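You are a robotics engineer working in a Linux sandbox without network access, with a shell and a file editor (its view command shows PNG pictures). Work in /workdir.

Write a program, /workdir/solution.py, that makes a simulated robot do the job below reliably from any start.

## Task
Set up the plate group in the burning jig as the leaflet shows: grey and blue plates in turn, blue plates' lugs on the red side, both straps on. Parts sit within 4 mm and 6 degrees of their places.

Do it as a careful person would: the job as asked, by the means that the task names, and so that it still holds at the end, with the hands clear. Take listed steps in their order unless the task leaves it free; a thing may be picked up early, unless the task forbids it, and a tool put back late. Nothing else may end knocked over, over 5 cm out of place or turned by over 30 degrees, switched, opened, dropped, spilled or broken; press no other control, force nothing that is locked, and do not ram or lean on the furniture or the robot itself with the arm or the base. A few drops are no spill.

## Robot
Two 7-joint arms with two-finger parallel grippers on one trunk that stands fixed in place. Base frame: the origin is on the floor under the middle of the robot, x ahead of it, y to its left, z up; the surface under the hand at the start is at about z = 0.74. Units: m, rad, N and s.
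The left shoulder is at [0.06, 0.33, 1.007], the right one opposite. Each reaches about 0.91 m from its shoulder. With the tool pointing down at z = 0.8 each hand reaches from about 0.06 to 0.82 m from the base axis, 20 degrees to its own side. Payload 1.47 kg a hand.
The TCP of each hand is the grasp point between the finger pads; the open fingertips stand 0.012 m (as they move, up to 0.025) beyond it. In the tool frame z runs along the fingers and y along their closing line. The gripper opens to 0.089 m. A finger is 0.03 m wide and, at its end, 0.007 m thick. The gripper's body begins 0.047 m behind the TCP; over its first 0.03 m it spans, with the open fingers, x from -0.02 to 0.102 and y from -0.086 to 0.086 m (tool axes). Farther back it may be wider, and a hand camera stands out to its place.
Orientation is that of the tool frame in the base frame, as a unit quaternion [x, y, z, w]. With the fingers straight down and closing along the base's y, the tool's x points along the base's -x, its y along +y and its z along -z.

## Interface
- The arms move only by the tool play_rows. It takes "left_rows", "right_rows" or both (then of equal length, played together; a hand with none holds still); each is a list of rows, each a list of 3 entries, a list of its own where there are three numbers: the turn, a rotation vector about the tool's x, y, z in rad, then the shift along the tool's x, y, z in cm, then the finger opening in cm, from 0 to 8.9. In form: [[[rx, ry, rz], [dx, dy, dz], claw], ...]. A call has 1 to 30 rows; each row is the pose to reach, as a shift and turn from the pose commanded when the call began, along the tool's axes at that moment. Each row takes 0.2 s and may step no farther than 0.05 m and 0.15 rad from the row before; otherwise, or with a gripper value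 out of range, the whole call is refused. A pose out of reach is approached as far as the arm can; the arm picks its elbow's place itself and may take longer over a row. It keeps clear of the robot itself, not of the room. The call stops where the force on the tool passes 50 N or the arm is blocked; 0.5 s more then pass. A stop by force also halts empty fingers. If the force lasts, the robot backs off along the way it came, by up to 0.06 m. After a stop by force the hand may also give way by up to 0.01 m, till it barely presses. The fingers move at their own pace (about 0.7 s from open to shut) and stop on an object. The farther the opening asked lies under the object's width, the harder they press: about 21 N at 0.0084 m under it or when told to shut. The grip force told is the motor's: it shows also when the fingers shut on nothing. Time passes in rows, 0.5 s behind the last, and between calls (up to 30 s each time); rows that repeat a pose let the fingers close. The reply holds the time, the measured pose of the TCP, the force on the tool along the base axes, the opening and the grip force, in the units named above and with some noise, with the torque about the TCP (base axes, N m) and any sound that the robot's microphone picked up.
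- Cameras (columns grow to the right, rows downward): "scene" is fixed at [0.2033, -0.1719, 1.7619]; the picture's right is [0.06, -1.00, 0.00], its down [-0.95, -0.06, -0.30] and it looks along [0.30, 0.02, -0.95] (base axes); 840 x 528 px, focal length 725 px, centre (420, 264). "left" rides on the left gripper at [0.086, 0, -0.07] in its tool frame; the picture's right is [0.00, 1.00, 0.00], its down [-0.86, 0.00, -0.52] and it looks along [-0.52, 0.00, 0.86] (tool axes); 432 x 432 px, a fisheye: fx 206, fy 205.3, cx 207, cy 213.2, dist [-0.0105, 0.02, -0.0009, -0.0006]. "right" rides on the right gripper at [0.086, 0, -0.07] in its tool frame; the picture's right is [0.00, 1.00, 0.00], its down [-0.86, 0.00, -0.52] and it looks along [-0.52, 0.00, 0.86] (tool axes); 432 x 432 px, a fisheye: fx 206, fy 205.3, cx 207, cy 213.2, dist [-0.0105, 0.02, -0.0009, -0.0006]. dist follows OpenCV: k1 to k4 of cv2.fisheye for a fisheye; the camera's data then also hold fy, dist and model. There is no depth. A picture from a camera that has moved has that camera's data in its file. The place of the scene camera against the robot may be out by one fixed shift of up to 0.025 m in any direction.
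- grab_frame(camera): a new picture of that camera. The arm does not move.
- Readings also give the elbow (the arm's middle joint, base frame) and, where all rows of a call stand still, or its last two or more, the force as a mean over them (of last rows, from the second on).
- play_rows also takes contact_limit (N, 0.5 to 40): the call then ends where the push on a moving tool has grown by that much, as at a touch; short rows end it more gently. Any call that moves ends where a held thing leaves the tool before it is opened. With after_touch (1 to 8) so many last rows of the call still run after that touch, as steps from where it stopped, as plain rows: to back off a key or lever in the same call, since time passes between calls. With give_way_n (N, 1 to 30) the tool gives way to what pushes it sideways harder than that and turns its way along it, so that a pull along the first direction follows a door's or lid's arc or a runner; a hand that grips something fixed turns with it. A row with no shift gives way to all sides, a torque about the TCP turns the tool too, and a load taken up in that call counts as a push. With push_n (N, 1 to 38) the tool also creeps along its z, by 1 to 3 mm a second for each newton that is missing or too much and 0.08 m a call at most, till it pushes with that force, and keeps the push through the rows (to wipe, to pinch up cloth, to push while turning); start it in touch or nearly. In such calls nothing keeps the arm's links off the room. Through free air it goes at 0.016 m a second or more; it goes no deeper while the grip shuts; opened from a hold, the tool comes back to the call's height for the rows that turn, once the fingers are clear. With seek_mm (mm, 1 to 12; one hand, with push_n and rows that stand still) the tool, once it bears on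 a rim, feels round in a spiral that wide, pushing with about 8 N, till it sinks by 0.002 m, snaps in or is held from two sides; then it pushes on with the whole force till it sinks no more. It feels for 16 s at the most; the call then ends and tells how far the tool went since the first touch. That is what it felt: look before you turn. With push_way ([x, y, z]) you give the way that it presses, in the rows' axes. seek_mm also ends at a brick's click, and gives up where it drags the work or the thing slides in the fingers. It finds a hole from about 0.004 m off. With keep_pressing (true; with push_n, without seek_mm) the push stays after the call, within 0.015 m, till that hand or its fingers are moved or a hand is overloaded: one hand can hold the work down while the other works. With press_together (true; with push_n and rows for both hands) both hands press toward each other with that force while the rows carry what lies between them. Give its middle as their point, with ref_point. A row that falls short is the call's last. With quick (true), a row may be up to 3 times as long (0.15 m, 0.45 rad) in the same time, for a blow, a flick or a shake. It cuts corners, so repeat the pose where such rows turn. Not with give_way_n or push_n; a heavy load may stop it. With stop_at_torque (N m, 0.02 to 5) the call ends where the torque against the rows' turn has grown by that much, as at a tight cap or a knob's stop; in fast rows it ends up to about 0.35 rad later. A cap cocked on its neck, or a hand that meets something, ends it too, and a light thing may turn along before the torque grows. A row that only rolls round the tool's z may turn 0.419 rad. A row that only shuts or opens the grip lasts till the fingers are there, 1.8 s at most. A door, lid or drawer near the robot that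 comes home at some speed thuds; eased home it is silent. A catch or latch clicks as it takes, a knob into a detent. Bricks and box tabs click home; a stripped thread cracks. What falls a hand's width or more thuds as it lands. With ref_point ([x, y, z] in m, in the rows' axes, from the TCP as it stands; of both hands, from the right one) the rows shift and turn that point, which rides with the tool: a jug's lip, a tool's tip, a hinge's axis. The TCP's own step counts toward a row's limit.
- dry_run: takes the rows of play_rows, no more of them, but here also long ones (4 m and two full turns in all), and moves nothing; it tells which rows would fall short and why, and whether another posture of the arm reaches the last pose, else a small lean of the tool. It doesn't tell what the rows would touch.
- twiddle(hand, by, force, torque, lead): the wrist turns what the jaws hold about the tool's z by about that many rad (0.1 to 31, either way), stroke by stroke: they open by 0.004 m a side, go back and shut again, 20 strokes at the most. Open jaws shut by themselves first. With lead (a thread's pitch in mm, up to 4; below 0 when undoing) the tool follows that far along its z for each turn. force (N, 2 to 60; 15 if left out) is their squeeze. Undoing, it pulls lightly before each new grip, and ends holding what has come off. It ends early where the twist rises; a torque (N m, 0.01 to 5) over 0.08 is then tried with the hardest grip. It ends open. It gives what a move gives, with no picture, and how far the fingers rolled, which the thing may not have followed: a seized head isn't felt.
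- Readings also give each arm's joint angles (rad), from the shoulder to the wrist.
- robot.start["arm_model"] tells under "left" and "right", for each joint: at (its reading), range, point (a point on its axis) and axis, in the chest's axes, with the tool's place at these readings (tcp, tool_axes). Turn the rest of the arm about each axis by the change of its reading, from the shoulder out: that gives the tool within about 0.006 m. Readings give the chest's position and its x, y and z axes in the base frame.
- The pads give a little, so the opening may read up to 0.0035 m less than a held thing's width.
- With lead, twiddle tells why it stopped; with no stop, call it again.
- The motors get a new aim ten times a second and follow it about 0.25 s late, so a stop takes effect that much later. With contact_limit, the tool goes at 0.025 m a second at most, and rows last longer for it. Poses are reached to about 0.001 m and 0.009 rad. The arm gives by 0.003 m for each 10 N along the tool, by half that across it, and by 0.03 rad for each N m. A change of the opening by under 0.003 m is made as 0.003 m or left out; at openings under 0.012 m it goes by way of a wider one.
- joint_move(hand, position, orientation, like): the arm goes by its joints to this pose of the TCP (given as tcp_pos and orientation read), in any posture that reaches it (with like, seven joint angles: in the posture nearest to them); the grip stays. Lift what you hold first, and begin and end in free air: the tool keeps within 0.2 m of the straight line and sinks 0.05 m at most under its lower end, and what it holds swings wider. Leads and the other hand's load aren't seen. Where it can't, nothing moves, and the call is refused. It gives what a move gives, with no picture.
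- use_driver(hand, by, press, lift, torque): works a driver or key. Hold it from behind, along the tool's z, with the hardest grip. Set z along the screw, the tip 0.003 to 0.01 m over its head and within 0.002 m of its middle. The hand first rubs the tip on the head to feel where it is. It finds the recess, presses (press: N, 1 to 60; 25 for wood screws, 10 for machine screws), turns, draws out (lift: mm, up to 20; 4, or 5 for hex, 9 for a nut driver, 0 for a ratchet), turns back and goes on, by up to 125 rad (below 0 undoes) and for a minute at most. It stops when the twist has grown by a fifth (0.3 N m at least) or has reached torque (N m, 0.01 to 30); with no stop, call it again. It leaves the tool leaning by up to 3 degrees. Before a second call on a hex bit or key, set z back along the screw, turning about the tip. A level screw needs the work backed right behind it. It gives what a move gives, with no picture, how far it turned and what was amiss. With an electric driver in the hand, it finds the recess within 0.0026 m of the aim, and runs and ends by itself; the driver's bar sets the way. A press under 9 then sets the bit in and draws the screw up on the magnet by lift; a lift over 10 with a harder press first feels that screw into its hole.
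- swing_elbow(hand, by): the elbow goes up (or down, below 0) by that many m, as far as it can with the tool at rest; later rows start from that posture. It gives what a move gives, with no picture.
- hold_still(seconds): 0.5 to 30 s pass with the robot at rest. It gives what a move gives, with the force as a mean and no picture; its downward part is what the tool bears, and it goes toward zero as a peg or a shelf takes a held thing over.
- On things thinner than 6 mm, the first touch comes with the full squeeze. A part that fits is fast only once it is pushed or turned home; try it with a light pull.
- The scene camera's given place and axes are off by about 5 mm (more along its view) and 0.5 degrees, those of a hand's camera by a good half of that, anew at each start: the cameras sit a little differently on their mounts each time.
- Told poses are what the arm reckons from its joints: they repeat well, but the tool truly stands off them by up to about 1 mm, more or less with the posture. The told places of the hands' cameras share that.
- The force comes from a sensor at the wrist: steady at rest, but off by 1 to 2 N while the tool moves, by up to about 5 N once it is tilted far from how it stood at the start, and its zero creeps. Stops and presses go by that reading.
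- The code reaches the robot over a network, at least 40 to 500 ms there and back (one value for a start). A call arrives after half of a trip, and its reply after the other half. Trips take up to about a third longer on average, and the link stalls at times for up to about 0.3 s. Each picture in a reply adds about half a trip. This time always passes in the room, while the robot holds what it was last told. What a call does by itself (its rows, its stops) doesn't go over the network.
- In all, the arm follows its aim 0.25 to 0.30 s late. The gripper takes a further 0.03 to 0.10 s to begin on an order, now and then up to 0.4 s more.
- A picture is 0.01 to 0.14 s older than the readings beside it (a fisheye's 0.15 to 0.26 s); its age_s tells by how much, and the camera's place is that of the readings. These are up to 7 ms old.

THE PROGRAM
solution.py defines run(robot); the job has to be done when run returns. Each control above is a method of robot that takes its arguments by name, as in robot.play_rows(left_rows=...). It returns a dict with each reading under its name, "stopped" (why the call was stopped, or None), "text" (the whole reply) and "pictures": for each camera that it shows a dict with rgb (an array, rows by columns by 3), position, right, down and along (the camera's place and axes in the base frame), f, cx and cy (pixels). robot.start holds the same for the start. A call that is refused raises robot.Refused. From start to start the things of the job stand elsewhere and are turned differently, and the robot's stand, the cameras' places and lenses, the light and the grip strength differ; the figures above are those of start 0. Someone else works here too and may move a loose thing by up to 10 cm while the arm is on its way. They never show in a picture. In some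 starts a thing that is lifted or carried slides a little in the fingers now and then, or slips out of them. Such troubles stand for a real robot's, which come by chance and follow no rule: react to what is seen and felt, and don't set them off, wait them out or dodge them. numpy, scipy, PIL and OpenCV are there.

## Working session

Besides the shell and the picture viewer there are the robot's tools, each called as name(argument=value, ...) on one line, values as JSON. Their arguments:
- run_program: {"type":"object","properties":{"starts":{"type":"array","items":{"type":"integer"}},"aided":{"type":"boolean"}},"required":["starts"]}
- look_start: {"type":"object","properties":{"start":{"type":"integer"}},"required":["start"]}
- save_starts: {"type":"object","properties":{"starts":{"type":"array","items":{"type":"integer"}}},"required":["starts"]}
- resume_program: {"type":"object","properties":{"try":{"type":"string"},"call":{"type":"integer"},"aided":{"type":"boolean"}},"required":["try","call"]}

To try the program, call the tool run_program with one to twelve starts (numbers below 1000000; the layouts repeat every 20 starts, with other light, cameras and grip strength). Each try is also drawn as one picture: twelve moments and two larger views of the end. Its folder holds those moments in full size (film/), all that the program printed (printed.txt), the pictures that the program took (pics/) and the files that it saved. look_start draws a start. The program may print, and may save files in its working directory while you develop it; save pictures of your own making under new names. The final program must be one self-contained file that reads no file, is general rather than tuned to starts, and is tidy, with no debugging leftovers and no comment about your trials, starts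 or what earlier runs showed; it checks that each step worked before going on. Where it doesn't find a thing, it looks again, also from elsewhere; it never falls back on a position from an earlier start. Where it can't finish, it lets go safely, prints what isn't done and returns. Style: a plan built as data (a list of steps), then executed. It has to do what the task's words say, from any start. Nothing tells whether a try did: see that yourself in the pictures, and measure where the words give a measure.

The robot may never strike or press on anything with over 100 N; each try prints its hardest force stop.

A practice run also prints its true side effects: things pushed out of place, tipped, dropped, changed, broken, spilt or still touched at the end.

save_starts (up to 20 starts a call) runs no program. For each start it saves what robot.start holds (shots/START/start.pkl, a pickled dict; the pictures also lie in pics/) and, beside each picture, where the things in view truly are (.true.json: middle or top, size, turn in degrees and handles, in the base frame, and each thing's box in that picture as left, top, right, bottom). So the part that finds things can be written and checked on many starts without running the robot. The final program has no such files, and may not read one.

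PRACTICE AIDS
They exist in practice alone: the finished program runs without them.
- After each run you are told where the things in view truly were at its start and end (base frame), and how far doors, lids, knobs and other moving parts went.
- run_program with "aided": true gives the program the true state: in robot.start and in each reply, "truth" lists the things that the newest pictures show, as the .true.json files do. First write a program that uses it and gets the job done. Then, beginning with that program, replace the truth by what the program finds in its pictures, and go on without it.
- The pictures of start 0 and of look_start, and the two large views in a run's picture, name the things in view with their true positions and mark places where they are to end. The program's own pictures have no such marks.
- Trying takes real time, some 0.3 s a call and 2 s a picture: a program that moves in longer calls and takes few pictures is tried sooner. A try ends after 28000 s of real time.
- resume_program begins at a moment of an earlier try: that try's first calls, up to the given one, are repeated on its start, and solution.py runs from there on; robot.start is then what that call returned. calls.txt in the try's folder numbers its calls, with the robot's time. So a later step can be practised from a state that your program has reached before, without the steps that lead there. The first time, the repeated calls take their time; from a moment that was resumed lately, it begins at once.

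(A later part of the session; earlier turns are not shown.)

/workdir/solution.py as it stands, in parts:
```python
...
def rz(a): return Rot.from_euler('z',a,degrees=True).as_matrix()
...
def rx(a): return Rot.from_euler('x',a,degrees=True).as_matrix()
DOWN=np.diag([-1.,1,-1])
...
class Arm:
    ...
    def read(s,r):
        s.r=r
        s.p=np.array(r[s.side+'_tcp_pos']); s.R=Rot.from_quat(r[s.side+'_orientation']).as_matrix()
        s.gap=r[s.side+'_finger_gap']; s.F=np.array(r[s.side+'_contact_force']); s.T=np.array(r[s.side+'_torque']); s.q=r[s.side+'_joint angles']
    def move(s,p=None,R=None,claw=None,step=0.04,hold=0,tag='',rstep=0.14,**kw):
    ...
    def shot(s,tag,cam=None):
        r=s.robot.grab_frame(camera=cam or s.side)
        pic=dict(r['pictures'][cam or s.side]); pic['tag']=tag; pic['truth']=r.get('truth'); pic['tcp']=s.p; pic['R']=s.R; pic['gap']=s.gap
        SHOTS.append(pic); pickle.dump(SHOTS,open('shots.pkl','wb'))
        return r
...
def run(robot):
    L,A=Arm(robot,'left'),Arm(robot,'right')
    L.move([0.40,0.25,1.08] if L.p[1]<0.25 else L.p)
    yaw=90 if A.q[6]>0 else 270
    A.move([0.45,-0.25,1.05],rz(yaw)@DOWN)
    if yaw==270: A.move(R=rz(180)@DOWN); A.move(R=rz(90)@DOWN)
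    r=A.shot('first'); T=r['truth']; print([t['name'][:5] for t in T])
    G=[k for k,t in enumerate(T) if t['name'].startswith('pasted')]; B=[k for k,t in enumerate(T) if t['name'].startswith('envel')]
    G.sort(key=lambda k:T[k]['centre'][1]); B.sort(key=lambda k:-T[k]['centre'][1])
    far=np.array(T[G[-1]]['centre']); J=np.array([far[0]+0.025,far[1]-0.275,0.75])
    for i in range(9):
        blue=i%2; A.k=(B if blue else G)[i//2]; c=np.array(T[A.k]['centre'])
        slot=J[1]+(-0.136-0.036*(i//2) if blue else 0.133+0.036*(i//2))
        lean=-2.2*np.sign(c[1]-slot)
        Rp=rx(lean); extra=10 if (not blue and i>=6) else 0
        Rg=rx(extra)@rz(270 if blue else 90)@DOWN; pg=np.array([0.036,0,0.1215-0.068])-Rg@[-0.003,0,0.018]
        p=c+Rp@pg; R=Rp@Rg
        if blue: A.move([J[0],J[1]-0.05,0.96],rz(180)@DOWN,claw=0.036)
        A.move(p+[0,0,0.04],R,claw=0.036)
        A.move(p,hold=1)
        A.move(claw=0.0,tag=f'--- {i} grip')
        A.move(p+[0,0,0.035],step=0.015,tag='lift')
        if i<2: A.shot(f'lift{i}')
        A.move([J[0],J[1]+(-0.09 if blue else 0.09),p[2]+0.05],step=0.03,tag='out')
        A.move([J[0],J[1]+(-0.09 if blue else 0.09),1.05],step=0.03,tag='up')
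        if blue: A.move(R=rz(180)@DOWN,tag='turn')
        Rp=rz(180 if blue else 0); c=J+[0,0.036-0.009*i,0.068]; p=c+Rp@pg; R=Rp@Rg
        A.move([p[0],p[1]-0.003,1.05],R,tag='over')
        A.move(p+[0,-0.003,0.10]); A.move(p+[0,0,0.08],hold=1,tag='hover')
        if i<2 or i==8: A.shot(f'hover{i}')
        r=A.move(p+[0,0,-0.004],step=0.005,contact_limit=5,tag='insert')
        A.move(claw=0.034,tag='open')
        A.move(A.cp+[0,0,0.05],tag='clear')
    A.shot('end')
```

run_program(starts=[0], aided=true)

```text
start 0: the program ran to its end; ended at 217 s after 125 calls; force stops 0; side effects: none; picture: runs/005_start0/film.png
truly, at the start (base frame, m): pasted negative plate middle [0.503, 0.115, 0.816], turned 0.0 degrees; pasted negative plate middle [0.503, 0.083, 0.816], turned 0.0 degrees; pasted negative plate middle [0.503, 0.043, 0.816], turned 0.0 degrees; pasted negative plate middle [0.503, 0.007, 0.816], turned 0.0 degrees; pasted negative plate middle [0.503, -0.025, 0.816], turned 0.0 degrees; black-tipped post strap middle [0.715, 0.068, 0.759], turned -30.0 degrees; enveloped positive plate middle [0.503, -0.298, 0.816], turned 0.0 degrees; enveloped positive plate middle [0.503, -0.33, 0.816], turned 0.0 degrees; enveloped positive plate middle [0.503, -0.37, 0.816], turned 0.0 degrees; enveloped positive plate middle [0.503, -0.406, 0.816], turned 0.0 degrees; red-tipped post strap middle [0.666, -0.55, 0.759], turned 125.0 degrees; leaflet middle [0.762, -0.234, 0.873], turned -91.0 degrees
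truly, at the end (base frame, m): pasted negative plate middle [0.529, -0.196, 0.818], turned 0.0 degrees; pasted negative plate middle [0.529, -0.179, 0.818], turned 0.0 degrees; pasted negative plate middle [0.529, -0.16, 0.818], turned 0.0 degrees; pasted negative plate middle [0.529, -0.142, 0.818], turned 0.0 degrees; pasted negative plate middle [0.529, -0.124, 0.818], turned 0.0 degrees; black-tipped post strap middle [0.715, 0.068, 0.759], turned -30.0 degrees; enveloped positive plate middle [0.527, -0.134, 0.818], turned 180.0 degrees; enveloped positive plate middle [0.527, -0.152, 0.818], turned 180.0 degrees; enveloped positive plate middle [0.527, -0.169, 0.818], turned -180.0 degrees; enveloped positive plate middle [0.527, -0.187, 0.818], turned 180.0 degrees; red-tipped post strap middle [0.666, -0.55, 0.759], turned 125.0 degrees; leaflet middle [0.762, -0.234, 0.873], turned -91.0 degrees; burnt insert middle [0.5, 0.5, 0.76], turned -90.0 degrees
 e [ 0.8  0.2 -0.2] F [ 0.7  0.  -2.1] gap 0.0218 21.2 ('envelo', [-2.0, -35.0, 71.0], 180.0, 1)  []
hover t 189.5 p [ 492.8 -189.6  969.5] e [0.8 0.4 0. ] F [ 0.4 -0.1 -2.2] gap 0.0218 20.5 ('envelo', [-2.0, -34.0, 70.0], 180.0, 1)  []
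insert t 193.9 p [ 493.1 -189.6  888.6] e [1.1 0.4 3.1] F [0.1 0.  0.2] gap 0.0218 21.0 ('envelo', [-2.0, -34.0, 71.0], 180.0, 0) stopped in row 17 (right hand): the force on the tool changed by as much as was asked; the commanded pose now lies on the row's line, as far along as the tool got ["stopped in row 17 (right hand): the force on the tool changed by as much as was asked; the commanded pose now lies on the row's line, as far along as the tool got"]
open t 195.2 p [ 492.2 -190.   888.5] e [-0.9 -0.4 -0.1] F [ 0.6  0.2 -0.2] gap 0.0335 0.1 ('envelo', [-2.0, -35.0, 71.0], 180.0, 0)  []
clear t 196.4 p [ 492.7 -190.2  939.1] e [-0.4 -0.6  0.5] F [ 0.5  0.2 -0.5] gap 0.0335 0.0 ('envelo', [-3.0, -34.0, 121.0], 180.0, 0)  []
--- 8 grip t 201.2 p [537.8 106.  885.5] e [-1.2 -0.2 -0.9] F [ 0.5  0.  -0.3] gap 0.0218 20.8 ('pasted', [6.0, 34.0, 70.0], 0.0, 2)  []
lift t 202.6 p [538.2 105.9 920.9] e [-0.8 -0.3 -0.5] F [ 1.1  0.  -3.4] gap 0.0218 21.0 ('pasted', [5.0, 34.0, 70.0], 0.0, 2)  []
out t 204.6 p [527.5 -70.4 936.3] e [-0.5 -0.4 -0.1] F [ 1.1  0.  -3.3] gap 0.0218 20.9 ('pasted', [5.0, 34.0, 70.0], 0.0, 2)  []
up t 206.1 p [ 527.6  -70.3 1049.5] e [-0.4 -0.3 -0.5] F [ 1.1  0.2 -3.3] gap 0.0218 20.7 ('pasted', [5.0, 35.0, 70.0], 0.0, 2)  []
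over t 207.7 p [ 563.9 -205.4 1049.9] e [-0.1 -0.3 -0.1] F [ 1.   0.4 -2.8] gap 0.0218 21.2 ('pasted', [5.0, 35.0, 70.0], 0.0, 0)  []
hover t 209.9 p [ 563.4 -202.4  968. ] e [-0.6 -0.3 -0.7] F [ 1.1  0.  -3. ] gap 0.0218 20.6 ('pasted', [5.0, 34.0, 69.0], 0.0, 0)  []
insert t 214.6 p [ 563.2 -201.8  887.8] e [-0.8  0.3  3.1] F [ 0.4  0.1 -2.8] gap 0.0218 21.0 ('pasted', [6.0, 34.0, 70.0], 0.0, 1) stopped in row 17 (right hand): the force on the tool changed by as much as was asked; the commanded pose now lies on the row's line, as far along as the tool got ["stopped in row 17 (right hand): the force on the tool changed by as much as was asked; the commanded pose now lies on the row's line, as far along as the tool got"]
open t 215.7 p [ 563.4 -201.8  888. ] e [0.2 0.  0.2] F [ 0.9  0.1 -0.6] gap 0.0335 0.0 ('pasted', [6.0, 34.0, 70.0], 0.0, 1)  []
clear t 216.8 p [ 563.2 -202.1  938.5] e [ 0.  -0.3  0.7] F [ 0.6  0.1 -0.7] gap 0.0335 0.1 ('pasted', [15.0, 34.0, 120.0], 0.0, 1)  []
```

```bash
cd /workdir; sed -i "2i import builtins\ndef print(*a):\n    with open('log.txt','a') as f: builtins.print(*a,file=f)" solution.py; sed -i "s/        if i<2: A.shot(f'lift{i}')/        if i<2: A.shot(f'lift{i}')/; s/if i<2 or i==8: A.shot/if i in (0,1,7,8): A.shot/" solution.py; cp solution.py dev/exp1.py
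```

```text
(no output)
```

run_program(starts=[1,2,3,4,5,6,7,8,9,10,12,15], aided=true)

```text
start 1: the program ran to its end; ended at 219 s after 126 calls; force stops 0; side effects: none; picture: runs/006_start1/film.png
truly, at the start (base frame, m): pasted negative plate middle [0.503, 0.015, 0.816], turned 0.0 degrees; pasted negative plate middle [0.503, -0.017, 0.816], turned 0.0 degrees; pasted negative plate middle [0.503, -0.057, 0.816], turned 0.0 degrees; pasted negative plate middle [0.503, -0.093, 0.816], turned 0.0 degrees; pasted negative plate middle [0.503, -0.125, 0.816], turned 0.0 degrees; black-tipped post strap middle [0.48, 0.224, 0.759], turned -159.0 degrees; enveloped positive plate middle [0.503, -0.398, 0.816], turned 0.0 degrees; enveloped positive plate middle [0.503, -0.43, 0.816], turned 0.0 degrees; enveloped positive plate middle [0.503, -0.47, 0.816], turned 0.0 degrees; enveloped positive plate middle [0.503, -0.506, 0.816], turned 0.0 degrees; red-tipped post strap middle [0.52, -0.602, 0.759], turned 57.0 degrees
truly, at the end (base frame, m): pasted negative plate middle [0.529, -0.296, 0.818], turned 0.0 degrees; pasted negative plate middle [0.529, -0.278, 0.818], turned 0.0 degrees; pasted negative plate middle [0.529, -0.26, 0.818], turned 0.0 degrees; pasted negative plate middle [0.529, -0.242, 0.818], turned 0.0 degrees; pasted negative plate middle [0.529, -0.224, 0.818], turned 0.0 degrees; black-tipped post strap middle [0.48, 0.224, 0.759], turned -159.0 degrees; enveloped positive plate middle [0.527, -0.233, 0.818], turned 180.0 degrees; enveloped positive plate middle [0.527, -0.251, 0.818], turned -180.0 degrees; enveloped positive plate middle [0.527, -0.269, 0.818], turned 180.0 degrees; enveloped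 positive plate middle [0.527, -0.287, 0.818], turned -180.0 degrees; red-tipped post strap middle [0.52, -0.602, 0.759], turned 57.0 degrees; leaflet middle [0.77, -0.347, 0.873], turned -74.0 degrees; burnt insert middle [0.5, 0.4, 0.76], turned -90.0 degrees; insert middle [0.494, 0.555, 0.78], turned -90.0 degrees

start 2: the program ran to its end; ended at 235 s after 126 calls; force stops 0; side effects: none; picture: runs/006_start2/film.png
truly, at the start (base frame, m): pasted negative plate middle [0.603, 0.065, 0.816], turned 0.0 degrees; pasted negative plate middle [0.603, 0.033, 0.816], turned 0.0 degrees; pasted negative plate middle [0.603, -0.007, 0.816], turned 0.0 degrees; pasted negative plate middle [0.603, -0.043, 0.816], turned 0.0 degrees; pasted negative plate middle [0.603, -0.075, 0.816], turned 0.0 degrees; black-tipped post strap middle [0.558, 0.176, 0.759], turned -129.0 degrees; enveloped positive plate middle [0.603, -0.348, 0.816], turned 0.0 degrees; enveloped positive plate middle [0.603, -0.38, 0.816], turned 0.0 degrees; enveloped positive plate middle [0.603, -0.42, 0.816], turned 0.0 degrees; enveloped positive plate middle [0.603, -0.456, 0.816], turned 0.0 degrees; red-tipped post strap middle [0.719, -0.46, 0.759], turned 86.0 degrees
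truly, at the end (base frame, m): pasted negative plate middle [0.629, -0.247, 0.818], turned 0.0 degrees; pasted negative plate middle [0.628, -0.228, 0.818], turned 0.0 degrees; pasted negative plate middle [0.629, -0.21, 0.818], turned 0.0 degrees; pasted negative plate middle [0.629, -0.192, 0.818], turned 0.0 degrees; pasted negative plate middle [0.629, -0.175, 0.818], turned 0.0 degrees; black-tipped post strap middle [0.558, 0.176, 0.759], turned -129.0 degrees; enveloped positive plate middle [0.628, -0.183, 0.818], turned 180.0 degrees; enveloped positive plate middle [0.627, -0.202, 0.818], turned -180.0 degrees; enveloped positive plate middle [0.628, -0.22, 0.818], turned -180.0 degrees; enveloped positive plate middle [0.708, -0.404, 0.764], turned 35.0 degrees; red-tipped post strap middle [0.719, -0.46, 0.759], turned 86.0 degrees; leaflet middle [0.899, -0.27, 0.873], turned -99.0 degrees; burnt insert middle [0.6, 0.45, 0.76], turned -90.0 degrees

start 3: the program ran to its end; ended at 231 s after 128 calls; force stops 0; side effects: none; picture: runs/006_start3/film.png
truly, at the start (base frame, m): pasted negative plate middle [0.503, 0.115, 0.816], turned 0.0 degrees; pasted negative plate middle [0.503, 0.083, 0.816], turned 0.0 degrees; pasted negative plate middle [0.503, 0.043, 0.816], turned 0.0 degrees; pasted negative plate middle [0.503, 0.007, 0.816], turned 0.0 degrees; pasted negative plate middle [0.503, -0.025, 0.816], turned 0.0 degrees; black-tipped post strap middle [0.542, 0.227, 0.759], turned 109.0 degrees; enveloped positive plate middle [0.503, -0.298, 0.816], turned 0.0 degrees; enveloped positive plate middle [0.503, -0.33, 0.816], turned 0.0 degrees; enveloped positive plate middle [0.503, -0.37, 0.816], turned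 0.0 degrees; enveloped positive plate middle [0.503, -0.406, 0.816], turned 0.0 degrees; red-tipped post strap middle [0.652, -0.428, 0.759], turned -157.0 degrees
truly, at the end (base frame, m): pasted negative plate middle [0.529, -0.196, 0.818], turned 0.0 degrees; pasted negative plate middle [0.529, -0.178, 0.818], turned 0.0 degrees; pasted negative plate middle [0.529, -0.16, 0.818], turned 0.0 degrees; pasted negative plate middle [0.529, -0.142, 0.818], turned 0.0 degrees; pasted negative plate middle [0.529, -0.124, 0.818], turned 0.0 degrees; black-tipped post strap middle [0.542, 0.227, 0.759], turned 109.0 degrees; enveloped positive plate middle [0.527, -0.133, 0.818], turned -180.0 degrees; enveloped positive plate middle [0.527, -0.151, 0.818], turned -180.0 degrees; enveloped positive plate middle [0.527, -0.169, 0.818], turned 180.0 degrees; enveloped positive plate middle [0.527, -0.187, 0.818], turned 180.0 degrees; red-tipped post strap middle [0.652, -0.428, 0.759], turned -157.0 degrees; leaflet middle [0.759, -0.121, 0.873], turned -104.0 degrees; burnt insert middle [0.5, 0.5, 0.76], turned -90.0 degrees

start 4: the program ran to its end; ended at 197 s after 126 calls; force stops 0; side effects: none; picture: runs/006_start4/film.png
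truly, at the start (base frame, m): pasted negative plate middle [0.503, 0.115, 0.816], turned 0.0 degrees; pasted negative plate middle [0.503, 0.083, 0.816], turned 0.0 degrees; pasted negative plate middle [0.503, 0.043, 0.816], turned 0.0 degrees; pasted negative plate middle [0.503, 0.007, 0.816], turned 0.0 degrees; pasted negative plate middle [0.503, -0.025, 0.816], turned 0.0 degrees; black-tipped post strap middle [0.525, 0.217, 0.759], turned 139.0 degrees; enveloped positive plate middle [0.503, -0.298, 0.816], turned 0.0 degrees; enveloped positive plate middle [0.503, -0.33, 0.816], turned 0.0 degrees; enveloped positive plate middle [0.503, -0.37, 0.816], turned 0.0 degrees; enveloped positive plate middle [0.503, -0.406, 0.816], turned 0.0 degrees; red-tipped post strap middle [0.661, -0.402, 0.759], turned -179.0 degrees
truly, at the end (base frame, m): pasted negative plate middle [0.475, -0.081, 0.806], turned 2.0 degrees; pasted negative plate middle [0.558, -0.079, 0.802], turned 5.0 degrees; pasted negative plate middle [0.549, -0.087, 0.802], turned -1.0 degrees; pasted negative plate middle [0.521, -0.09, 0.795], turned -1.0 degrees; pasted negative plate middle [0.503, -0.031, 0.816], turned 0.0 degrees; black-tipped post strap middle [0.525, 0.217, 0.759], turned 139.0 degrees; enveloped positive plate middle [0.527, -0.134, 0.818], turned 180.0 degrees; enveloped positive plate middle [0.527, -0.161, 0.818], turned 180.0 degrees; enveloped positive plate middle [0.538, -0.146, 0.849], turned -173.0 degrees; enveloped positive plate middle [0.527, -0.187, 0.818], turned 180.0 degrees; red-tipped post strap middle [0.661, -0.402, 0.759], turned -179.0 degrees; leaflet middle [0.853, -0.151, 0.873], turned -84.0 degrees; burnt insert middle [0.5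, 0.5, 0.76], turned -90.0 degrees

start 5: the program ran to its end; ended at 212 s after 126 calls; force stops 1, the hardest at 58 N; side effects: none; picture: runs/006_start5/film.png
truly, at the start (base frame, m): pasted negative plate middle [0.553, 0.115, 0.816], turned 0.0 degrees; pasted negative plate middle [0.553, 0.083, 0.816], turned 0.0 degrees; pasted negative plate middle [0.553, 0.043, 0.816], turned 0.0 degrees; pasted negative plate middle [0.553, 0.007, 0.816], turned 0.0 degrees; pasted negative plate middle [0.553, -0.025, 0.816], turned 0.0 degrees; black-tipped post strap middle [0.633, 0.196, 0.759], turned -51.0 degrees; enveloped positive plate middle [0.553, -0.298, 0.816], turned 0.0 degrees; enveloped positive plate middle [0.553, -0.33, 0.816], turned 0.0 degrees; enveloped positive plate middle [0.553, -0.37, 0.816], turned 0.0 degrees; enveloped positive plate middle [0.553, -0.406, 0.816], turned 0.0 degrees; red-tipped post strap middle [0.685, -0.422, 0.759], turned -165.0 degrees
truly, at the end (base frame, m): pasted negative plate middle [0.714, 0.012, 0.747], turned 134.0 degrees; pasted negative plate middle [0.722, -0.04, 0.742], turned 178.0 degrees; pasted negative plate middle [0.58, -0.144, 0.886], turned 0.0 degrees; pasted negative plate middle [0.579, -0.141, 0.818], turned 0.0 degrees; pasted negative plate middle [0.579, -0.124, 0.818], turned 0.0 degrees; black-tipped post strap middle [0.633, 0.196, 0.759], turned -51.0 degrees; enveloped positive plate middle [0.577, -0.134, 0.818], turned 180.0 degrees; enveloped positive plate middle [0.589, -0.156, 0.851], turned -173.0 degrees; enveloped positive plate middle [0.576, -0.148, 0.917], turned 180.0 degrees; enveloped positive plate middle [0.567, -0.151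, 0.947], turned 180.0 degrees; red-tipped post strap middle [0.685, -0.422, 0.759], turned -165.0 degrees; leaflet middle [0.909, -0.041, 0.873], turned -84.0 degrees; burnt insert middle [0.55, 0.5, 0.76], turned -90.0 degrees

start 6: the program ran to its end; ended at 203 s after 126 calls; force stops 0; side effects: none; picture: runs/006_start6/film.png
truly, at the start (base frame, m): pasted negative plate middle [0.503, 0.065, 0.816], turned 0.0 degrees; pasted negative plate middle [0.503, 0.033, 0.816], turned 0.0 degrees; pasted negative plate middle [0.503, -0.007, 0.816], turned 0.0 degrees; pasted negative plate middle [0.503, -0.043, 0.816], turned 0.0 degrees; pasted negative plate middle [0.503, -0.075, 0.816], turned 0.0 degrees; black-tipped post strap middle [0.515, 0.271, 0.759], turned 155.0 degrees; enveloped positive plate middle [0.503, -0.348, 0.816], turned 0.0 degrees; enveloped positive plate middle [0.503, -0.38, 0.816], turned 0.0 degrees; enveloped positive plate middle [0.503, -0.42, 0.816], turned 0.0 degrees; enveloped positive plate middle [0.503, -0.456, 0.816], turned 0.0 degrees; red-tipped post strap middle [0.546, -0.537, 0.759], turned -34.0 degrees
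truly, at the end (base frame, m): pasted negative plate middle [0.529, -0.246, 0.818], turned 0.0 degrees; pasted negative plate middle [0.529, -0.228, 0.818], turned 0.0 degrees; pasted negative plate middle [0.529, -0.21, 0.818], turned 0.0 degrees; pasted negative plate middle [0.529, -0.192, 0.818], turned 0.0 degrees; pasted negative plate middle [0.529, -0.175, 0.818], turned 0.0 degrees; black-tipped post strap middle [0.515, 0.271, 0.759], turned 155.0 degrees; enveloped positive plate middle [0.527, -0.184, 0.818], turned 180.0 degrees; enveloped positive plate middle [0.527, -0.202, 0.818], turned 180.0 degrees; enveloped positive plate middle [0.527, -0.219, 0.818], turned 180.0 degrees; enveloped positive plate middle [0.527, -0.237, 0.818], turned 180.0 degrees; red-tipped post strap middle [0.546, -0.537, 0.759], turned -34.0 degrees; leaflet middle [0.812, -0.222, 0.873], turned -75.0 degrees; burnt insert middle [0.5, 0.45, 0.76], turned -90.0 degrees

start 7: the program ran to its end; ended at 223 s after 128 calls; force stops 0; side effects: none; picture: runs/006_start7/film.png
truly, at the start (base frame, m): pasted negative plate middle [0.503, 0.115, 0.816], turned 0.0 degrees; pasted negative plate middle [0.503, 0.083, 0.816], turned 0.0 degrees; pasted negative plate middle [0.503, 0.043, 0.816], turned 0.0 degrees; pasted negative plate middle [0.503, 0.007, 0.816], turned 0.0 degrees; pasted negative plate middle [0.503, -0.025, 0.816], turned 0.0 degrees; black-tipped post strap middle [0.324, 0.09, 0.759], turned -115.0 degrees; enveloped positive plate middle [0.503, -0.298, 0.816], turned 0.0 degrees; enveloped positive plate middle [0.503, -0.33, 0.816], turned 0.0 degrees; enveloped positive plate middle [0.503, -0.37, 0.816],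 turned 0.0 degrees; enveloped positive plate middle [0.503, -0.406, 0.816], turned 0.0 degrees; red-tipped post strap middle [0.521, -0.473, 0.759], turned 165.0 degrees
truly, at the end (base frame, m): pasted negative plate middle [0.53, -0.196, 0.861], turned 0.0 degrees; pasted negative plate middle [0.529, -0.178, 0.818], turned 0.0 degrees; pasted negative plate middle [0.529, -0.16, 0.818], turned 0.0 degrees; pasted negative plate middle [0.529, -0.142, 0.818], turned 0.0 degrees; pasted negative plate middle [0.529, -0.124, 0.818], turned 0.0 degrees; black-tipped post strap middle [0.324, 0.09, 0.759], turned -115.0 degrees; enveloped positive plate middle [0.527, -0.134, 0.818], turned -180.0 degrees; enveloped positive plate middle [0.527, -0.152, 0.818], turned 180.0 degrees; enveloped positive plate middle [0.527, -0.169, 0.818], turned -180.0 degrees; enveloped positive plate middle [0.539, -0.272, 0.783], turned 159.0 degrees; leaflet middle [0.791, -0.239, 0.873], turned -107.0 degrees; burnt insert middle [0.5, 0.5, 0.76], turned -90.0 degrees

start 8: the program ran to its end; ended at 220 s after 126 calls; force stops 0; side effects: none; picture: runs/006_start8/film.png
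truly, at the start (base frame, m): pasted negative plate middle [0.503, 0.015, 0.816], turned 0.0 degrees; pasted negative plate middle [0.503, -0.017, 0.816], turned 0.0 degrees; pasted negative plate middle [0.503, -0.057, 0.816], turned 0.0 degrees; pasted negative plate middle [0.503, -0.093, 0.816], turned 0.0 degrees; pasted negative plate middle [0.503, -0.125, 0.816], turned 0.0 degrees; black-tipped post strap middle [0.371, -0.049, 0.759], turned 35.0 degrees; enveloped positive plate middle [0.503, -0.398, 0.816], turned 0.0 degrees; enveloped positive plate middle [0.503, -0.43, 0.816], turned 0.0 degrees; enveloped positive plate middle [0.503, -0.47, 0.816], turned 0.0 degrees; enveloped positive plate middle [0.503, -0.506, 0.816], turned 0.0 degrees; red-tipped post strap middle [0.646, -0.484, 0.759], turned 76.0 degrees
truly, at the end (base frame, m): pasted negative plate middle [0.516, -0.061, 0.778], turned 0.0 degrees; pasted negative plate middle [0.529, -0.278, 0.818], turned 0.0 degrees; pasted negative plate middle [0.529, -0.26, 0.818], turned 0.0 degrees; pasted negative plate middle [0.529, -0.243, 0.818], turned 0.0 degrees; pasted negative plate middle [0.529, -0.224, 0.818], turned 0.0 degrees; black-tipped post strap middle [0.371, -0.049, 0.759], turned 35.0 degrees; enveloped positive plate middle [0.527, -0.233, 0.818], turned 180.0 degrees; enveloped positive plate middle [0.527, -0.252, 0.818], turned 180.0 degrees; enveloped positive plate middle [0.527, -0.269, 0.818], turned 180.0 degrees; enveloped positive plate middle [0.527, -0.287, 0.818], turned 180.0 degrees; red-tipped post strap middle [0.646, -0.484, 0.759], turned 76.0 degrees; leaflet middle [0.83, -0.231, 0.873], turned -102.0 degrees; burnt insert middle [0.5, 0.4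, 0.76], turned -90.0 degrees; insert middle [0.494, 0.555, 0.78], turned -90.0 degrees

start 9: the program ran to its end; ended at 227 s after 126 calls; force stops 0; side effects: none; picture: runs/006_start9/film.png
truly, at the start (base frame, m): pasted negative plate middle [0.553, 0.015, 0.816], turned 0.0 degrees; pasted negative plate middle [0.553, -0.017, 0.816], turned 0.0 degrees; pasted negative plate middle [0.553, -0.057, 0.816], turned 0.0 degrees; pasted negative plate middle [0.553, -0.093, 0.816], turned 0.0 degrees; pasted negative plate middle [0.553, -0.125, 0.816], turned 0.0 degrees; black-tipped post strap middle [0.416, 0.156, 0.759], turned -162.0 degrees; enveloped positive plate middle [0.553, -0.398, 0.816], turned 0.0 degrees; enveloped positive plate middle [0.553, -0.43, 0.816], turned 0.0 degrees; enveloped positive plate middle [0.553, -0.47, 0.816], turned 0.0 degrees; enveloped positive plate middle [0.553, -0.506, 0.816], turned 0.0 degrees; red-tipped post strap middle [0.587, -0.653, 0.759], turned 120.0 degrees
truly, at the end (base frame, m): pasted negative plate middle [0.579, -0.296, 0.818], turned 0.0 degrees; pasted negative plate middle [0.579, -0.278, 0.818], turned 0.0 degrees; pasted negative plate middle [0.579, -0.26, 0.818], turned 0.0 degrees; pasted negative plate middle [0.579, -0.242, 0.818], turned 0.0 degrees; pasted negative plate middle [0.579, -0.224, 0.818], turned 0.0 degrees; black-tipped post strap middle [0.416, 0.156, 0.759], turned -162.0 degrees; enveloped positive plate middle [0.578, -0.233, 0.818], turned -180.0 degrees; enveloped positive plate middle [0.579, -0.251, 0.818], turned 180.0 degrees; enveloped positive plate middle [0.578, -0.269, 0.818], turned -180.0 degrees; enveloped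 positive plate middle [0.577, -0.287, 0.818], turned -180.0 degrees; red-tipped post strap middle [0.587, -0.653, 0.759], turned 120.0 degrees; leaflet middle [0.885, -0.252, 0.873], turned -87.0 degrees; burnt insert middle [0.55, 0.4, 0.76], turned -90.0 degrees

start 10: the program ran to its end; ended at 237 s after 126 calls; force stops 0; side effects: none; picture: runs/006_start10/film.png
truly, at the start (base frame, m): pasted negative plate middle [0.603, -0.035, 0.816], turned 0.0 degrees; pasted negative plate middle [0.603, -0.067, 0.816], turned 0.0 degrees; pasted negative plate middle [0.603, -0.107, 0.816], turned 0.0 degrees; pasted negative plate middle [0.603, -0.143, 0.816], turned 0.0 degrees; pasted negative plate middle [0.603, -0.175, 0.816], turned 0.0 degrees; black-tipped post strap middle [0.566, 0.071, 0.759], turned 150.0 degrees; enveloped positive plate middle [0.603, -0.448, 0.816], turned 0.0 degrees; enveloped positive plate middle [0.603, -0.48, 0.816], turned 0.0 degrees; enveloped positive plate middle [0.603, -0.52, 0.816], turned 0.0 degrees; enveloped positive plate middle [0.603, -0.556, 0.816], turned 0.0 degrees; red-tipped post strap middle [0.467, -0.602, 0.759], turned 102.0 degrees
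truly, at the end (base frame, m): pasted negative plate middle [0.629, -0.346, 0.818], turned 0.0 degrees; pasted negative plate middle [0.629, -0.328, 0.818], turned 0.0 degrees; pasted negative plate middle [0.629, -0.31, 0.818], turned 0.0 degrees; pasted negative plate middle [0.629, -0.292, 0.818], turned 0.0 degrees; pasted negative plate middle [0.629, -0.274, 0.818], turned 0.0 degrees; black-tipped post strap middle [0.566, 0.071, 0.759], turned 150.0 degrees; enveloped positive plate middle [0.627, -0.283, 0.818], turned -180.0 degrees; enveloped positive plate middle [0.627, -0.302, 0.818], turned 180.0 degrees; enveloped positive plate middle [0.627, -0.32, 0.818], turned 180.0 degrees; enveloped positive plate middle [0.627, -0.338, 0.818], turned 180.0 degrees; red-tipped post strap middle [0.467, -0.602, 0.759], turned 102.0 degrees; leaflet middle [0.852, -0.292, 0.873], turned -79.0 degrees; burnt insert middle [0.6, 0.35, 0.76], turned -90.0 degrees; insert middle [0.594, 0.505, 0.78], turned -90.0 degrees

start 12: the program ran to its end; ended at 223 s after 126 calls; force stops 0; side effects: none; picture: runs/006_start12/film.png
truly, at the start (base frame, m): pasted negative plate middle [0.603, 0.015, 0.816], turned 0.0 degrees; pasted negative plate middle [0.603, -0.017, 0.816], turned 0.0 degrees; pasted negative plate middle [0.603, -0.057, 0.816], turned 0.0 degrees; pasted negative plate middle [0.603, -0.093, 0.816], turned 0.0 degrees; pasted negative plate middle [0.603, -0.125, 0.816], turned 0.0 degrees; black-tipped post strap middle [0.516, 0.15, 0.759], turned -115.0 degrees; enveloped positive plate middle [0.603, -0.398, 0.816], turned 0.0 degrees; enveloped positive plate middle [0.603, -0.43, 0.816], turned 0.0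 degrees; enveloped positive plate middle [0.603, -0.47, 0.816], turned 0.0 degrees; enveloped positive plate middle [0.603, -0.506, 0.816], turned 0.0 degrees; red-tipped post strap middle [0.739, -0.608, 0.759], turned -105.0 degrees
truly, at the end (base frame, m): pasted negative plate middle [0.629, -0.296, 0.818], turned 0.0 degrees; pasted negative plate middle [0.629, -0.279, 0.818], turned 0.0 degrees; pasted negative plate middle [0.629, -0.26, 0.818], turned 0.0 degrees; pasted negative plate middle [0.629, -0.243, 0.818], turned 0.0 degrees; pasted negative plate middle [0.629, -0.224, 0.818], turned 0.0 degrees; black-tipped post strap middle [0.516, 0.15, 0.759], turned -115.0 degrees; enveloped positive plate middle [0.627, -0.233, 0.818], turned 180.0 degrees; enveloped positive plate middle [0.628, -0.252, 0.818], turned 180.0 degrees; enveloped positive plate middle [0.627, -0.269, 0.818], turned 180.0 degrees; enveloped positive plate middle [0.627, -0.287, 0.818], turned -180.0 degrees; leaflet middle [0.918, -0.295, 0.873], turned -91.0 degrees; burnt insert middle [0.6, 0.4, 0.76], turned -90.0 degrees

start 15: the program ran to its end; ended at 212 s after 128 calls; force stops 0; side effects: none; picture: runs/006_start15/film.png
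truly, at the start (base frame, m): pasted negative plate middle [0.503, 0.165, 0.816], turned 0.0 degrees; pasted negative plate middle [0.503, 0.133, 0.816], turned 0.0 degrees; pasted negative plate middle [0.503, 0.093, 0.816], turned 0.0 degrees; pasted negative plate middle [0.503, 0.057, 0.816], turned 0.0 degrees; pasted negative plate middle [0.503, 0.025, 0.816], turned 0.0 degrees; black-tipped post strap middle [0.655, 0.251, 0.759], turned -53.0 degrees; enveloped positive plate middle [0.503, -0.248, 0.816], turned 0.0 degrees; enveloped positive plate middle [0.503, -0.28, 0.816], turned 0.0 degrees; enveloped positive plate middle [0.503, -0.32, 0.816], turned 0.0 degrees; enveloped positive plate middle [0.503, -0.356, 0.816], turned 0.0 degrees; red-tipped post strap middle [0.538, -0.513, 0.759], turned -172.0 degrees
truly, at the end (base frame, m): pasted negative plate middle [0.529, -0.146, 0.818], turned 0.0 degrees; pasted negative plate middle [0.529, -0.128, 0.818], turned 0.0 degrees; pasted negative plate middle [0.529, -0.111, 0.818], turned 0.0 degrees; pasted negative plate middle [0.529, -0.092, 0.818], turned 0.0 degrees; pasted negative plate middle [0.529, -0.075, 0.818], turned 0.0 degrees; black-tipped post strap middle [0.655, 0.251, 0.759], turned -53.0 degrees; enveloped positive plate middle [0.527, -0.084, 0.818], turned 180.0 degrees; enveloped positive plate middle [0.527, -0.102, 0.818], turned -180.0 degrees; enveloped positive plate middle [0.527, -0.12, 0.818], turned 180.0 degrees; enveloped positive plate middle [0.527, -0.137, 0.818], turned 180.0 degrees; red-tipped post strap middle [0.538, -0.513, 0.759], turned -172.0 degrees; leaflet middle [0.858, -0.178, 0.873], turned -92.0 degrees; burnt insert middle [0.5,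 0.55, 0.76], turned -90.0 degrees
```

```bash
cd /workdir; f(){ sed -E 's/stopped in row ([0-9]+) \(right hand\): the force on the tool changed.*/TOUCH \1/; s/\["stopped.*//; s/ e \[[^]]*\]//; s/  +/ /g; s/ \[\]$//' runs/006_start$1/log.txt; }; echo S2; f 2 | grep -A6 -e '--- 7' | cut -c1-260; echo S7; f 7 | grep -A6 -e '--- 7'| cut -c1-260; echo S8; f 8 | grep -A4 -e '--- 8'| cut -c1-260; echo S4; f 4 | grep -A3 -e '--- 0'| cut -c1-260; f 4 | grep -A2 -e '--- 2'| cut -c1-260; f 4 | grep -A7 -e '--- 3'| cut -c1-260; echo S5;  f 5 | grep -A7 -e '--- 3'| cut -c1-260; for s in 1 2 3 4 5 6 7 8 9 10 12 15; do echo -n "$s: "; grep -e '--- 0' runs/006_start$s/log.txt | sed -E 's/.*gap ([^(]*).*/\1/' | tr '\n' ' '; done
```

```text
S2
--- 7 grip t 190.5 p [ 638.9 -455.8 886.9] F [-0.1 0. 0.4] gap 0.0221 27.8 ('envelo', [-3.0, -35.0, 71.0], 0.0, 2)
lift t 191.9 p [ 639.2 -455.7 922. ] F [ 0.4 -0.1 -1.8] gap 0.0221 27.7 ('envelo', [-4.0, -35.0, 70.0], 0.0, 2)
out t 194.0 p [ 628.2 -301.1 936.4] F [ 0.4 -0.7 -1.8] gap 0.0221 27.3 ('envelo', [-4.0, -34.0, 74.0], 0.0, 1)
up t 195.6 p [ 627.6 -300.9 1050.2] F [ 0.5 -0.1 -2.2] gap 0.0221 28.4 ('envelo', [-4.0, -34.0, 75.0], 0.0, 1)
turn t 197.3 p [ 627.9 -299.7 1049.9] F [0.2 0.4 0.4] gap 0.0 22.6 ('envelo', [-13.0, 122.0, 255.0], 81.0, 94) stopped in row 5 (right hand): the held thing left the tool; the commanded pose is now the measured one ['heard: thud', 'stopped in row 5 (right hand
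over t 201.7 p [ 592.4 -243.4 1050.1] F [0.3 0.1 0.1] gap 0.0 22.9 ('envelo', [160.0, -114.0, 287.0], 35.0, 98)
hover t 204.2 p [ 592.4 -239.8 969.4] F [0.1 0.3 0.1] gap 0.0 22.3 ('envelo', [164.0, -116.0, 205.0], 35.0, 98)
S7
--- 7 grip t 185.2 p [ 538.7 -405.3 886.5] F [-1.2 -0.4 -0.1] gap 0.0219 27.7 ('envelo', [-4.0, -34.0, 70.0], 0.0, 2)
lift t 186.5 p [ 539.1 -405.7 921.1] F [ 0. -0.2 -3.3] gap 0.0219 27.6 ('envelo', [-4.0, -34.0, 70.0], 0.0, 2)
out t 188.4 p [ 528.7 -250.2 937.2] F [-0.3 0.3 -2.1] gap 0.0219 27.6 ('envelo', [-4.0, -34.0, 70.0], 0.0, 2)
up t 189.9 p [ 528.2 -250.8 1050. ] F [-0.2 -0.2 -2.3] gap 0.0219 27.6 ('envelo', [-4.0, -34.0, 70.0], 0.0, 2)
turn t 193.1 p [ 528.4 -251. 1050. ] F [-0.4 -0.8 -2.7] gap 0.0219 28.1 ('envelo', [-5.0, -36.0, 70.0], -90.0, 1)
over t 196.2 p [ 492.6 -193.6 1050. ] F [-0.3 -0.3 -2.7] gap 0.0219 27.5 ('envelo', [-5.0, -35.0, 70.0], -180.0, 1)
hover t 198.6 p [ 493.2 -189.7 969.5] F [-0.5 -0.5 -2.3] gap 0.0219 27.9 ('envelo', [-6.0, -35.0, 70.0], 180.0, 1)
S8
--- 8 grip t 204.0 p [538.9 6.3 886.8] F [-0.8 -0.3 -0.1] gap 0.0219 27.4 ('pasted', [7.0, 34.0, 71.0], 0.0, 2)
lift t 205.4 p [538.4 5.8 921.4] F [ 0.1 -0.2 -2.7] gap 0.0219 28.0 ('pasted', [6.0, 35.0, 71.0], 0.0, 2)
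out t 206.6 p [533.4 -83.1 929.7] F [-0.3 -0.3 -0.2] gap 0.0 22.8 ('pasted', [12.0, 18.0, 153.0], 0.0, 90) stopped in row 4 (right hand): the held thing left the tool; the commanded pose is now the measured one ['stopped in row 4 (right hand): the held thing l
up t 208.3 p [ 527.3 -169.7 1049.5] F [-0.6 0. -0.3] gap 0.0 22.8 ('pasted', [-46.0, 13.0, 289.0], 0.0, 90)
over t 210.0 p [ 563.8 -305.9 1050.3] F [ 0. -0.2 -0.3] gap 0.0 23.0 ('pasted', [-194.0, 47.0, 311.0], 0.0, 90)
S4
--- 0 grip t 11.2 p [539.5 -25.4 887.6] F [-0.7 0. 0. ] gap 0.0221 28.5 ('pasted', [-3.0, 34.0, 72.0], 0.0, 2)
lift t 12.6 p [539.2 -24.9 922.8] F [ 0. -0.1 0. ] gap 0.0 20.9 ('pasted', [-5.0, 36.0, 107.0], 0.0, 3) stopped in row 3 (right hand): the held thing left the tool; the commanded pose is now the measured one ['stopped in row 3 (right hand): the held thing left
out t 13.8 p [527.5 -70. 938. ] F [-0.4 0. -0.4] gap 0.0 20.7 ('pasted', [-51.0, 24.0, 120.0], 0.0, 3)
up t 15.2 p [ 528.3 -70.8 1049.8] F [-0.2 -0.1 0.1] gap 0.0 21.1 ('pasted', [-56.0, 25.0, 232.0], 0.0, 3)
--- 2 grip t 56.4 p [538. 1.2 887.2] F [-1. 0.1 0.2] gap 0.0221 28.1 ('pasted', [-3.0, 34.0, 71.0], 0.0, 2)
lift t 57.6 p [538.9 1.1 922.2] F [-0.1 0.2 -2.5] gap 0.0221 28.1 ('pasted', [-3.0, 34.0, 71.0], 0.0, 2)
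out t 58.9 p [527.6 -67.5 938.6] F [ 0.9 4. -0.3] gap 0.0221 27.6 ('pasted', [-36.0, 34.0, 61.0], 0.0, 42)
--- 3 grip t 78.4 p [ 539.6 -328.2 889.4] F [-1.2 -0.1 -0.1] gap 0.0221 27.7 ('envelo', [1.0, -35.0, 73.0], 0.0, 2)
lift t 79.6 p [ 539.3 -328.3 924.3] F [-0.3 0. -2.2] gap 0.0221 27.6 ('envelo', [1.0, -35.0, 73.0], 0.0, 2)
out t 80.9 p [ 528.3 -253.3 939.1] F [-0.4 -0.5 -2.5] gap 0.0221 27.2 ('envelo', [2.0, -35.0, 73.0], 0.0, 2)
up t 82.3 p [ 528.3 -253. 1051.8] F [-0.7 0.1 -2.6] gap 0.0221 27.5 ('envelo', [1.0, -34.0, 74.0], 0.0, 2)
turn t 85.3 p [ 529.3 -252.9 1052.1] F [-0.2 -0.8 -2.7] gap 0.0221 28.2 ('envelo', [1.0, -34.0, 74.0], -90.0, 1)
over t 88.4 p [ 492.1 -159.6 1051.3] F [-0.3 -0.2 -2.2] gap 0.0221 28.0 ('envelo', [1.0, -34.0, 73.0], -180.0, 1)
hover t 90.5 p [ 492.6 -158.1 970.7] F [-0.4 0. -2.6] gap 0.0221 28.3 ('envelo', [2.0, -34.0, 74.0], -180.0, 1)
insert t 94.7 p [ 492.5 -158.2 891.4] F [ 1. -0.5 -2. ] gap 0.0221 28.1 ('envelo', [2.0, -34.0, 74.0], 180.0, 1) TOUCH 17
S5
--- 3 grip t 84.5 p [ 588.8 -324.4 886.8] F [-0.3 -0.3 0.1] gap 0.0221 27.8 ('envelo', [-3.0, -35.0, 71.0], 0.0, 2)
lift t 85.9 p [ 588.1 -324.6 921.6] F [ 0. 0.1 -2.2] gap 0.0221 28.1 ('envelo', [-3.0, -34.0, 71.0], 0.0, 2)
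out t 87.2 p [ 577.6 -251.5 937. ] F [ 0.3 -1. -1.9] gap 0.0221 27.7 ('envelo', [-3.0, -35.0, 71.0], 0.0, 2)
up t 88.8 p [ 577.4 -250.8 1049.3] F [ 0.4 -0.2 -2. ] gap 0.0221 27.4 ('envelo', [-3.0, -34.0, 71.0], 0.0, 2)
turn t 91.9 p [ 577.8 -250.5 1049.7] F [ 0. -0.1 -1.9] gap 0.0221 28.4 ('envelo', [-4.0, -34.0, 78.0], -90.0, 1)
over t 95.0 p [ 541.8 -157.1 1049.9] F [ 0.3 0.3 -2.2] gap 0.0221 27.8 ('envelo', [-4.0, -34.0, 78.0], -180.0, 1)
hover t 97.4 p [ 542. -154.4 970.1] F [ 2.1 -0.9 11.4] gap 0.0176 14.1 ('envelo', [-4.0, -31.0, 86.0], -180.0, 5)
insert t 98.1 p [ 541.4 -154.7 967.5] F [ 0.2 -0.1 0.1] gap 0.0 23.0 ('envelo', [-2.0, -48.0, 118.0], 180.0, 48) stopped in row 1 (right hand): the held thing left the tool; the commanded pose is now the measured one ['stopped in row 1 (right hand): the held t
1: 0.022 28.1  2: 0.0221 28.4  3: 0.0221 27.8  4: 0.0221 28.5  5: 0.0221 27.9  6: 0.0221 27.4  7: 0.0219 28.2  8: 0.0219 27.9  9: 0.0221 28.2  10: 0.0221 25.4  12: 0.0219 21.4  15: 0.022 27.6  
```

```bash
cd /workdir; cat > dev/ev.py <<'E'
import re,sys,glob,ast,numpy as np
for d in sorted(glob.glob(f'runs/{sys.argv[1]}_start*'),key=lambda s:int(s.split('start')[1])):
    prev=None; out=[]
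    for l in open(d+'/log.txt'):
        m=re.search(r"t ([\d.]+) p.*gap ([\d.]+) ([\d.]+) (\('.*?\d\))",l)
        if not m: continue
        t=float(m[1]); gap=float(m[2]); n,c,yaw,tilt=ast.literal_eval(m[4]); tag=l.split(' t ')[0]
        if 'grip' in tag: prev=np.array(c); i=tag.split()[1]; t0=t; continue
        if prev is None or tag in('open','clear'): prev=None; continue
        dd=np.array(c)-prev; prev=np.array(c)
        if gap<0.002: out.append(f'P{i} {tag} OUT t={t} +{t-t0:.1f}'); prev=None
        elif np.abs(dd).max()>1.5: out.append(f'P{i} {tag} {dd.tolist()} tilt{tilt} t={t} +{t-t0:.1f}')
    print(d[9:],'; '.join(out))
E
python3 dev/ev.py 006; grep -A7 -e '--- 7' runs/006_start7/log.txt | tail -1 | cut -c1-250
python3 - <<'E'
s=open('/workdir/dev/exp1.py').read()
a=s.index('    for i in range(9):')
s=s[:a]+'''    A.move(R=rz(180)@DOWN)
    for i in range(9):
        blue=i%2; A.k=(B if blue else G)[i//2]; c=np.array(T[A.k]['centre'])
        slot=J[1]+(-0.136-0.036*(i//2) if blue else 0.133+0.036*(i//2))
        lean=-2.2*np.sign(c[1]-slot); c[0]-=0.001
        Rp=rx(lean); Rg=rz(180)@DOWN; pg=np.array([0,0,0.112-0.005-0.068])
        p=c+Rp@pg; R=Rp@Rg
        A.move([p[0],p[1],0.93],R,claw=0.02)
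        A.move(p,hold=1)
        A.move(claw=0.0,tag=f'--- {i} grip')
        A.move(p+[0,0,0.035],step=0.015,tag='lift')
        A.move([J[0],J[1]+(-0.09 if blue else 0.09),p[2]+0.07],step=0.03,tag='out')
        A.move([J[0],J[1]+(-0.09 if blue else 0.09),1.02],step=0.03,tag='up')
        if blue: A.move(R=rz(90)@DOWN,tag='turn')
        Rp=np.eye(3); c=J+[0,0.036-0.009*i,0.068]; p=c+Rp@pg; R=Rp@Rg
        A.move([p[0],p[1]-0.003,1.02],R,tag='over')
        A.move(p+[0,-0.003,0.11]); A.move(p+[0,0,0.09],hold=1,tag='hover')
        if i<2: A.shot(f'hover{i}')
        r=A.move(p+[0,0,0.031],step=0.005,contact_limit=5,tag='insert')
        A.move(claw=0.012,tag='open')
        A.move(A.cp+[0,0,0.05],tag='clear')
'''
open('/workdir/solution.py','w').write(s)
E
```

```text
start1 
start2 P1 over [-1.0, 2.0, -1.0] tilt0 t=48.3 +10.9; P1 insert [2.0, -1.0, 0.0] tilt2 t=54.4 +17.0; P3 over [-1.0, 2.0, 5.0] tilt1 t=99.9 +11.1; P5 over [0.0, 2.0, 0.0] tilt1 t=149.5 +11.7; P7 out [0.0, 1.0, 4.0] tilt1 t=194.0 +3.5; P7 turn OUT t=197.3 +6.8
start3 
start4 P0 lift OUT t=12.6 +1.4; P2 out [-33.0, 0.0, -10.0] tilt42 t=58.9 +2.5; P4 out [-32.0, -1.0, -10.0] tilt42 t=103.5 +2.7; P4 up [2.0, 1.0, 1.0] tilt39 t=105.0 +4.2; P4 insert [-7.0, 0.0, -5.0] tilt42 t=111.0 +10.2; P5 lift [-2.0, 7.0, 18.0] tilt11 t=122.7 +1.3; P5 out [-9.0, 1.0, -1.0] tilt11 t=124.3 +2.9; P5 hover [-5.0, 0.0, -1.0] tilt14 t=134.1 +12.7; P6 out [-37.0, 0.0, -7.0] tilt42 t=144.7 +3.0; P6 up [6.0, 0.0, 4.0] tilt34 t=146.2 +4.5; P6 over [5.0, 0.0, 3.0] tilt30 t=147.6 +5.9; P6 hover [-5.0, 0.0, -3.0] tilt36 t=149.7 +8.0; P6 insert [-2.0, 0.0, -1.0] tilt38 t=151.0 +9.3; P7 insert [2.0, 1.0, 0.0] tilt0 t=178.9 +17.3; P8 out [-33.0, 0.0, -4.0] tilt40 t=188.7 +3.1; P8 up [13.0, 0.0, 5.0] tilt25 t=190.1 +4.5; P8 hover [-28.0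, 0.0, -17.0] tilt61 t=193.6 +8.0; P8 insert [-4.0, 1.0, -4.0] tilt67 t=195.1 +9.5
start5 P1 insert [2.0, 1.0, 0.0] tilt1 t=54.1 +17.7; P3 turn [-1.0, 0.0, 7.0] tilt1 t=91.9 +7.4; P3 hover [0.0, 3.0, 8.0] tilt5 t=97.4 +12.9; P3 insert OUT t=98.1 +13.6; P4 over [-2.0, 0.0, 0.0] tilt3 t=112.5 +5.9; P4 hover [-3.0, 1.0, 0.0] tilt6 t=114.8 +8.2; P5 over [-8.0, 12.0, 7.0] tilt13 t=138.9 +10.9; P5 hover [3.0, -9.0, -8.0] tilt7 t=141.2 +13.2; P5 insert [-1.0, 0.0, -2.0] tilt6 t=142.3 +14.3; P6 over [-23.0, -1.0, 0.0] tilt26 t=157.4 +6.6; P6 hover [-35.0, -1.0, -26.0] tilt73 t=159.7 +8.9; P6 insert [1.0, 1.0, 2.0] tilt72 t=160.8 +10.0; P7 turn [-2.0, 0.0, 0.0] tilt1 t=180.9 +8.1; P7 over [-14.0, 13.0, 6.0] tilt18 t=184.0 +11.2; P7 hover [10.0, -11.0, -8.0] tilt7 t=186.2 +13.4; P8 over [-41.0, -1.0, -9.0] tilt46 t=204.5 +8.3; P8 hover [-19.0, -24.0, -77.0] tilt115 t=206.8 +10.6; P8 insert [-1.0, 2.0, 1.0] tilt115 t=208.9 +12.7
start6 P4 out [1.0, -1.0, 3.0] tilt1 t=100.1 +2.8; P6 hover [1.0, -1.0, 4.0] tilt0 t=150.1 +7.9
start7 P1 turn [-1.0, -2.0, 0.0] tilt1 t=48.7 +7.2; P1 insert [2.0, 1.0, 0.0] tilt0 t=58.8 +17.3; P3 turn [-2.0, -2.0, 0.0] tilt1 t=96.8 +7.2; P3 insert [1.0, 2.0, 2.0] tilt1 t=106.3 +16.7; P5 turn [-1.0, -2.0, 0.0] tilt1 t=143.5 +7.7; P5 over [-2.0, 1.0, 0.0] tilt1 t=146.6 +10.8; P7 turn [-1.0, -2.0, 0.0] tilt1 t=193.1 +7.9
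start8 P8 out OUT t=206.6 +2.6
start9 P3 over [-2.0, 0.0, 0.0] tilt1 t=96.2 +10.6
start10 P5 insert [2.0, 0.0, 0.0] tilt1 t=159.2 +18.6; P6 over [1.0, -1.0, 8.0] tilt1 t=173.6 +7.1; P7 turn [1.0, 1.0, 6.0] tilt1 t=200.4 +8.3
start12 
start15 P0 hover [-1.0, -2.0, 6.0] tilt1 t=23.9 +7.1; P1 insert [1.0, 2.0, 1.0] tilt0 t=54.4 +16.1; P5 turn [0.0, 2.0, 5.0] tilt0 t=135.1 +7.3; P7 over [0.0, 0.0, 3.0] tilt1 t=183.5 +10.6
insert t 200.6 p [ 493.1 -190.4  956. ] e [ 1.1 -0.4 70.5] F [-0.2 -0.1 -2.2] gap 0.0219 28.1 ('envelo', [-5.0, -34.0, 70.0], 180.0, 1) stopped in row 5 (right hand): the force on the tool changed by as much as was asked; the commanded pose now lies 
```

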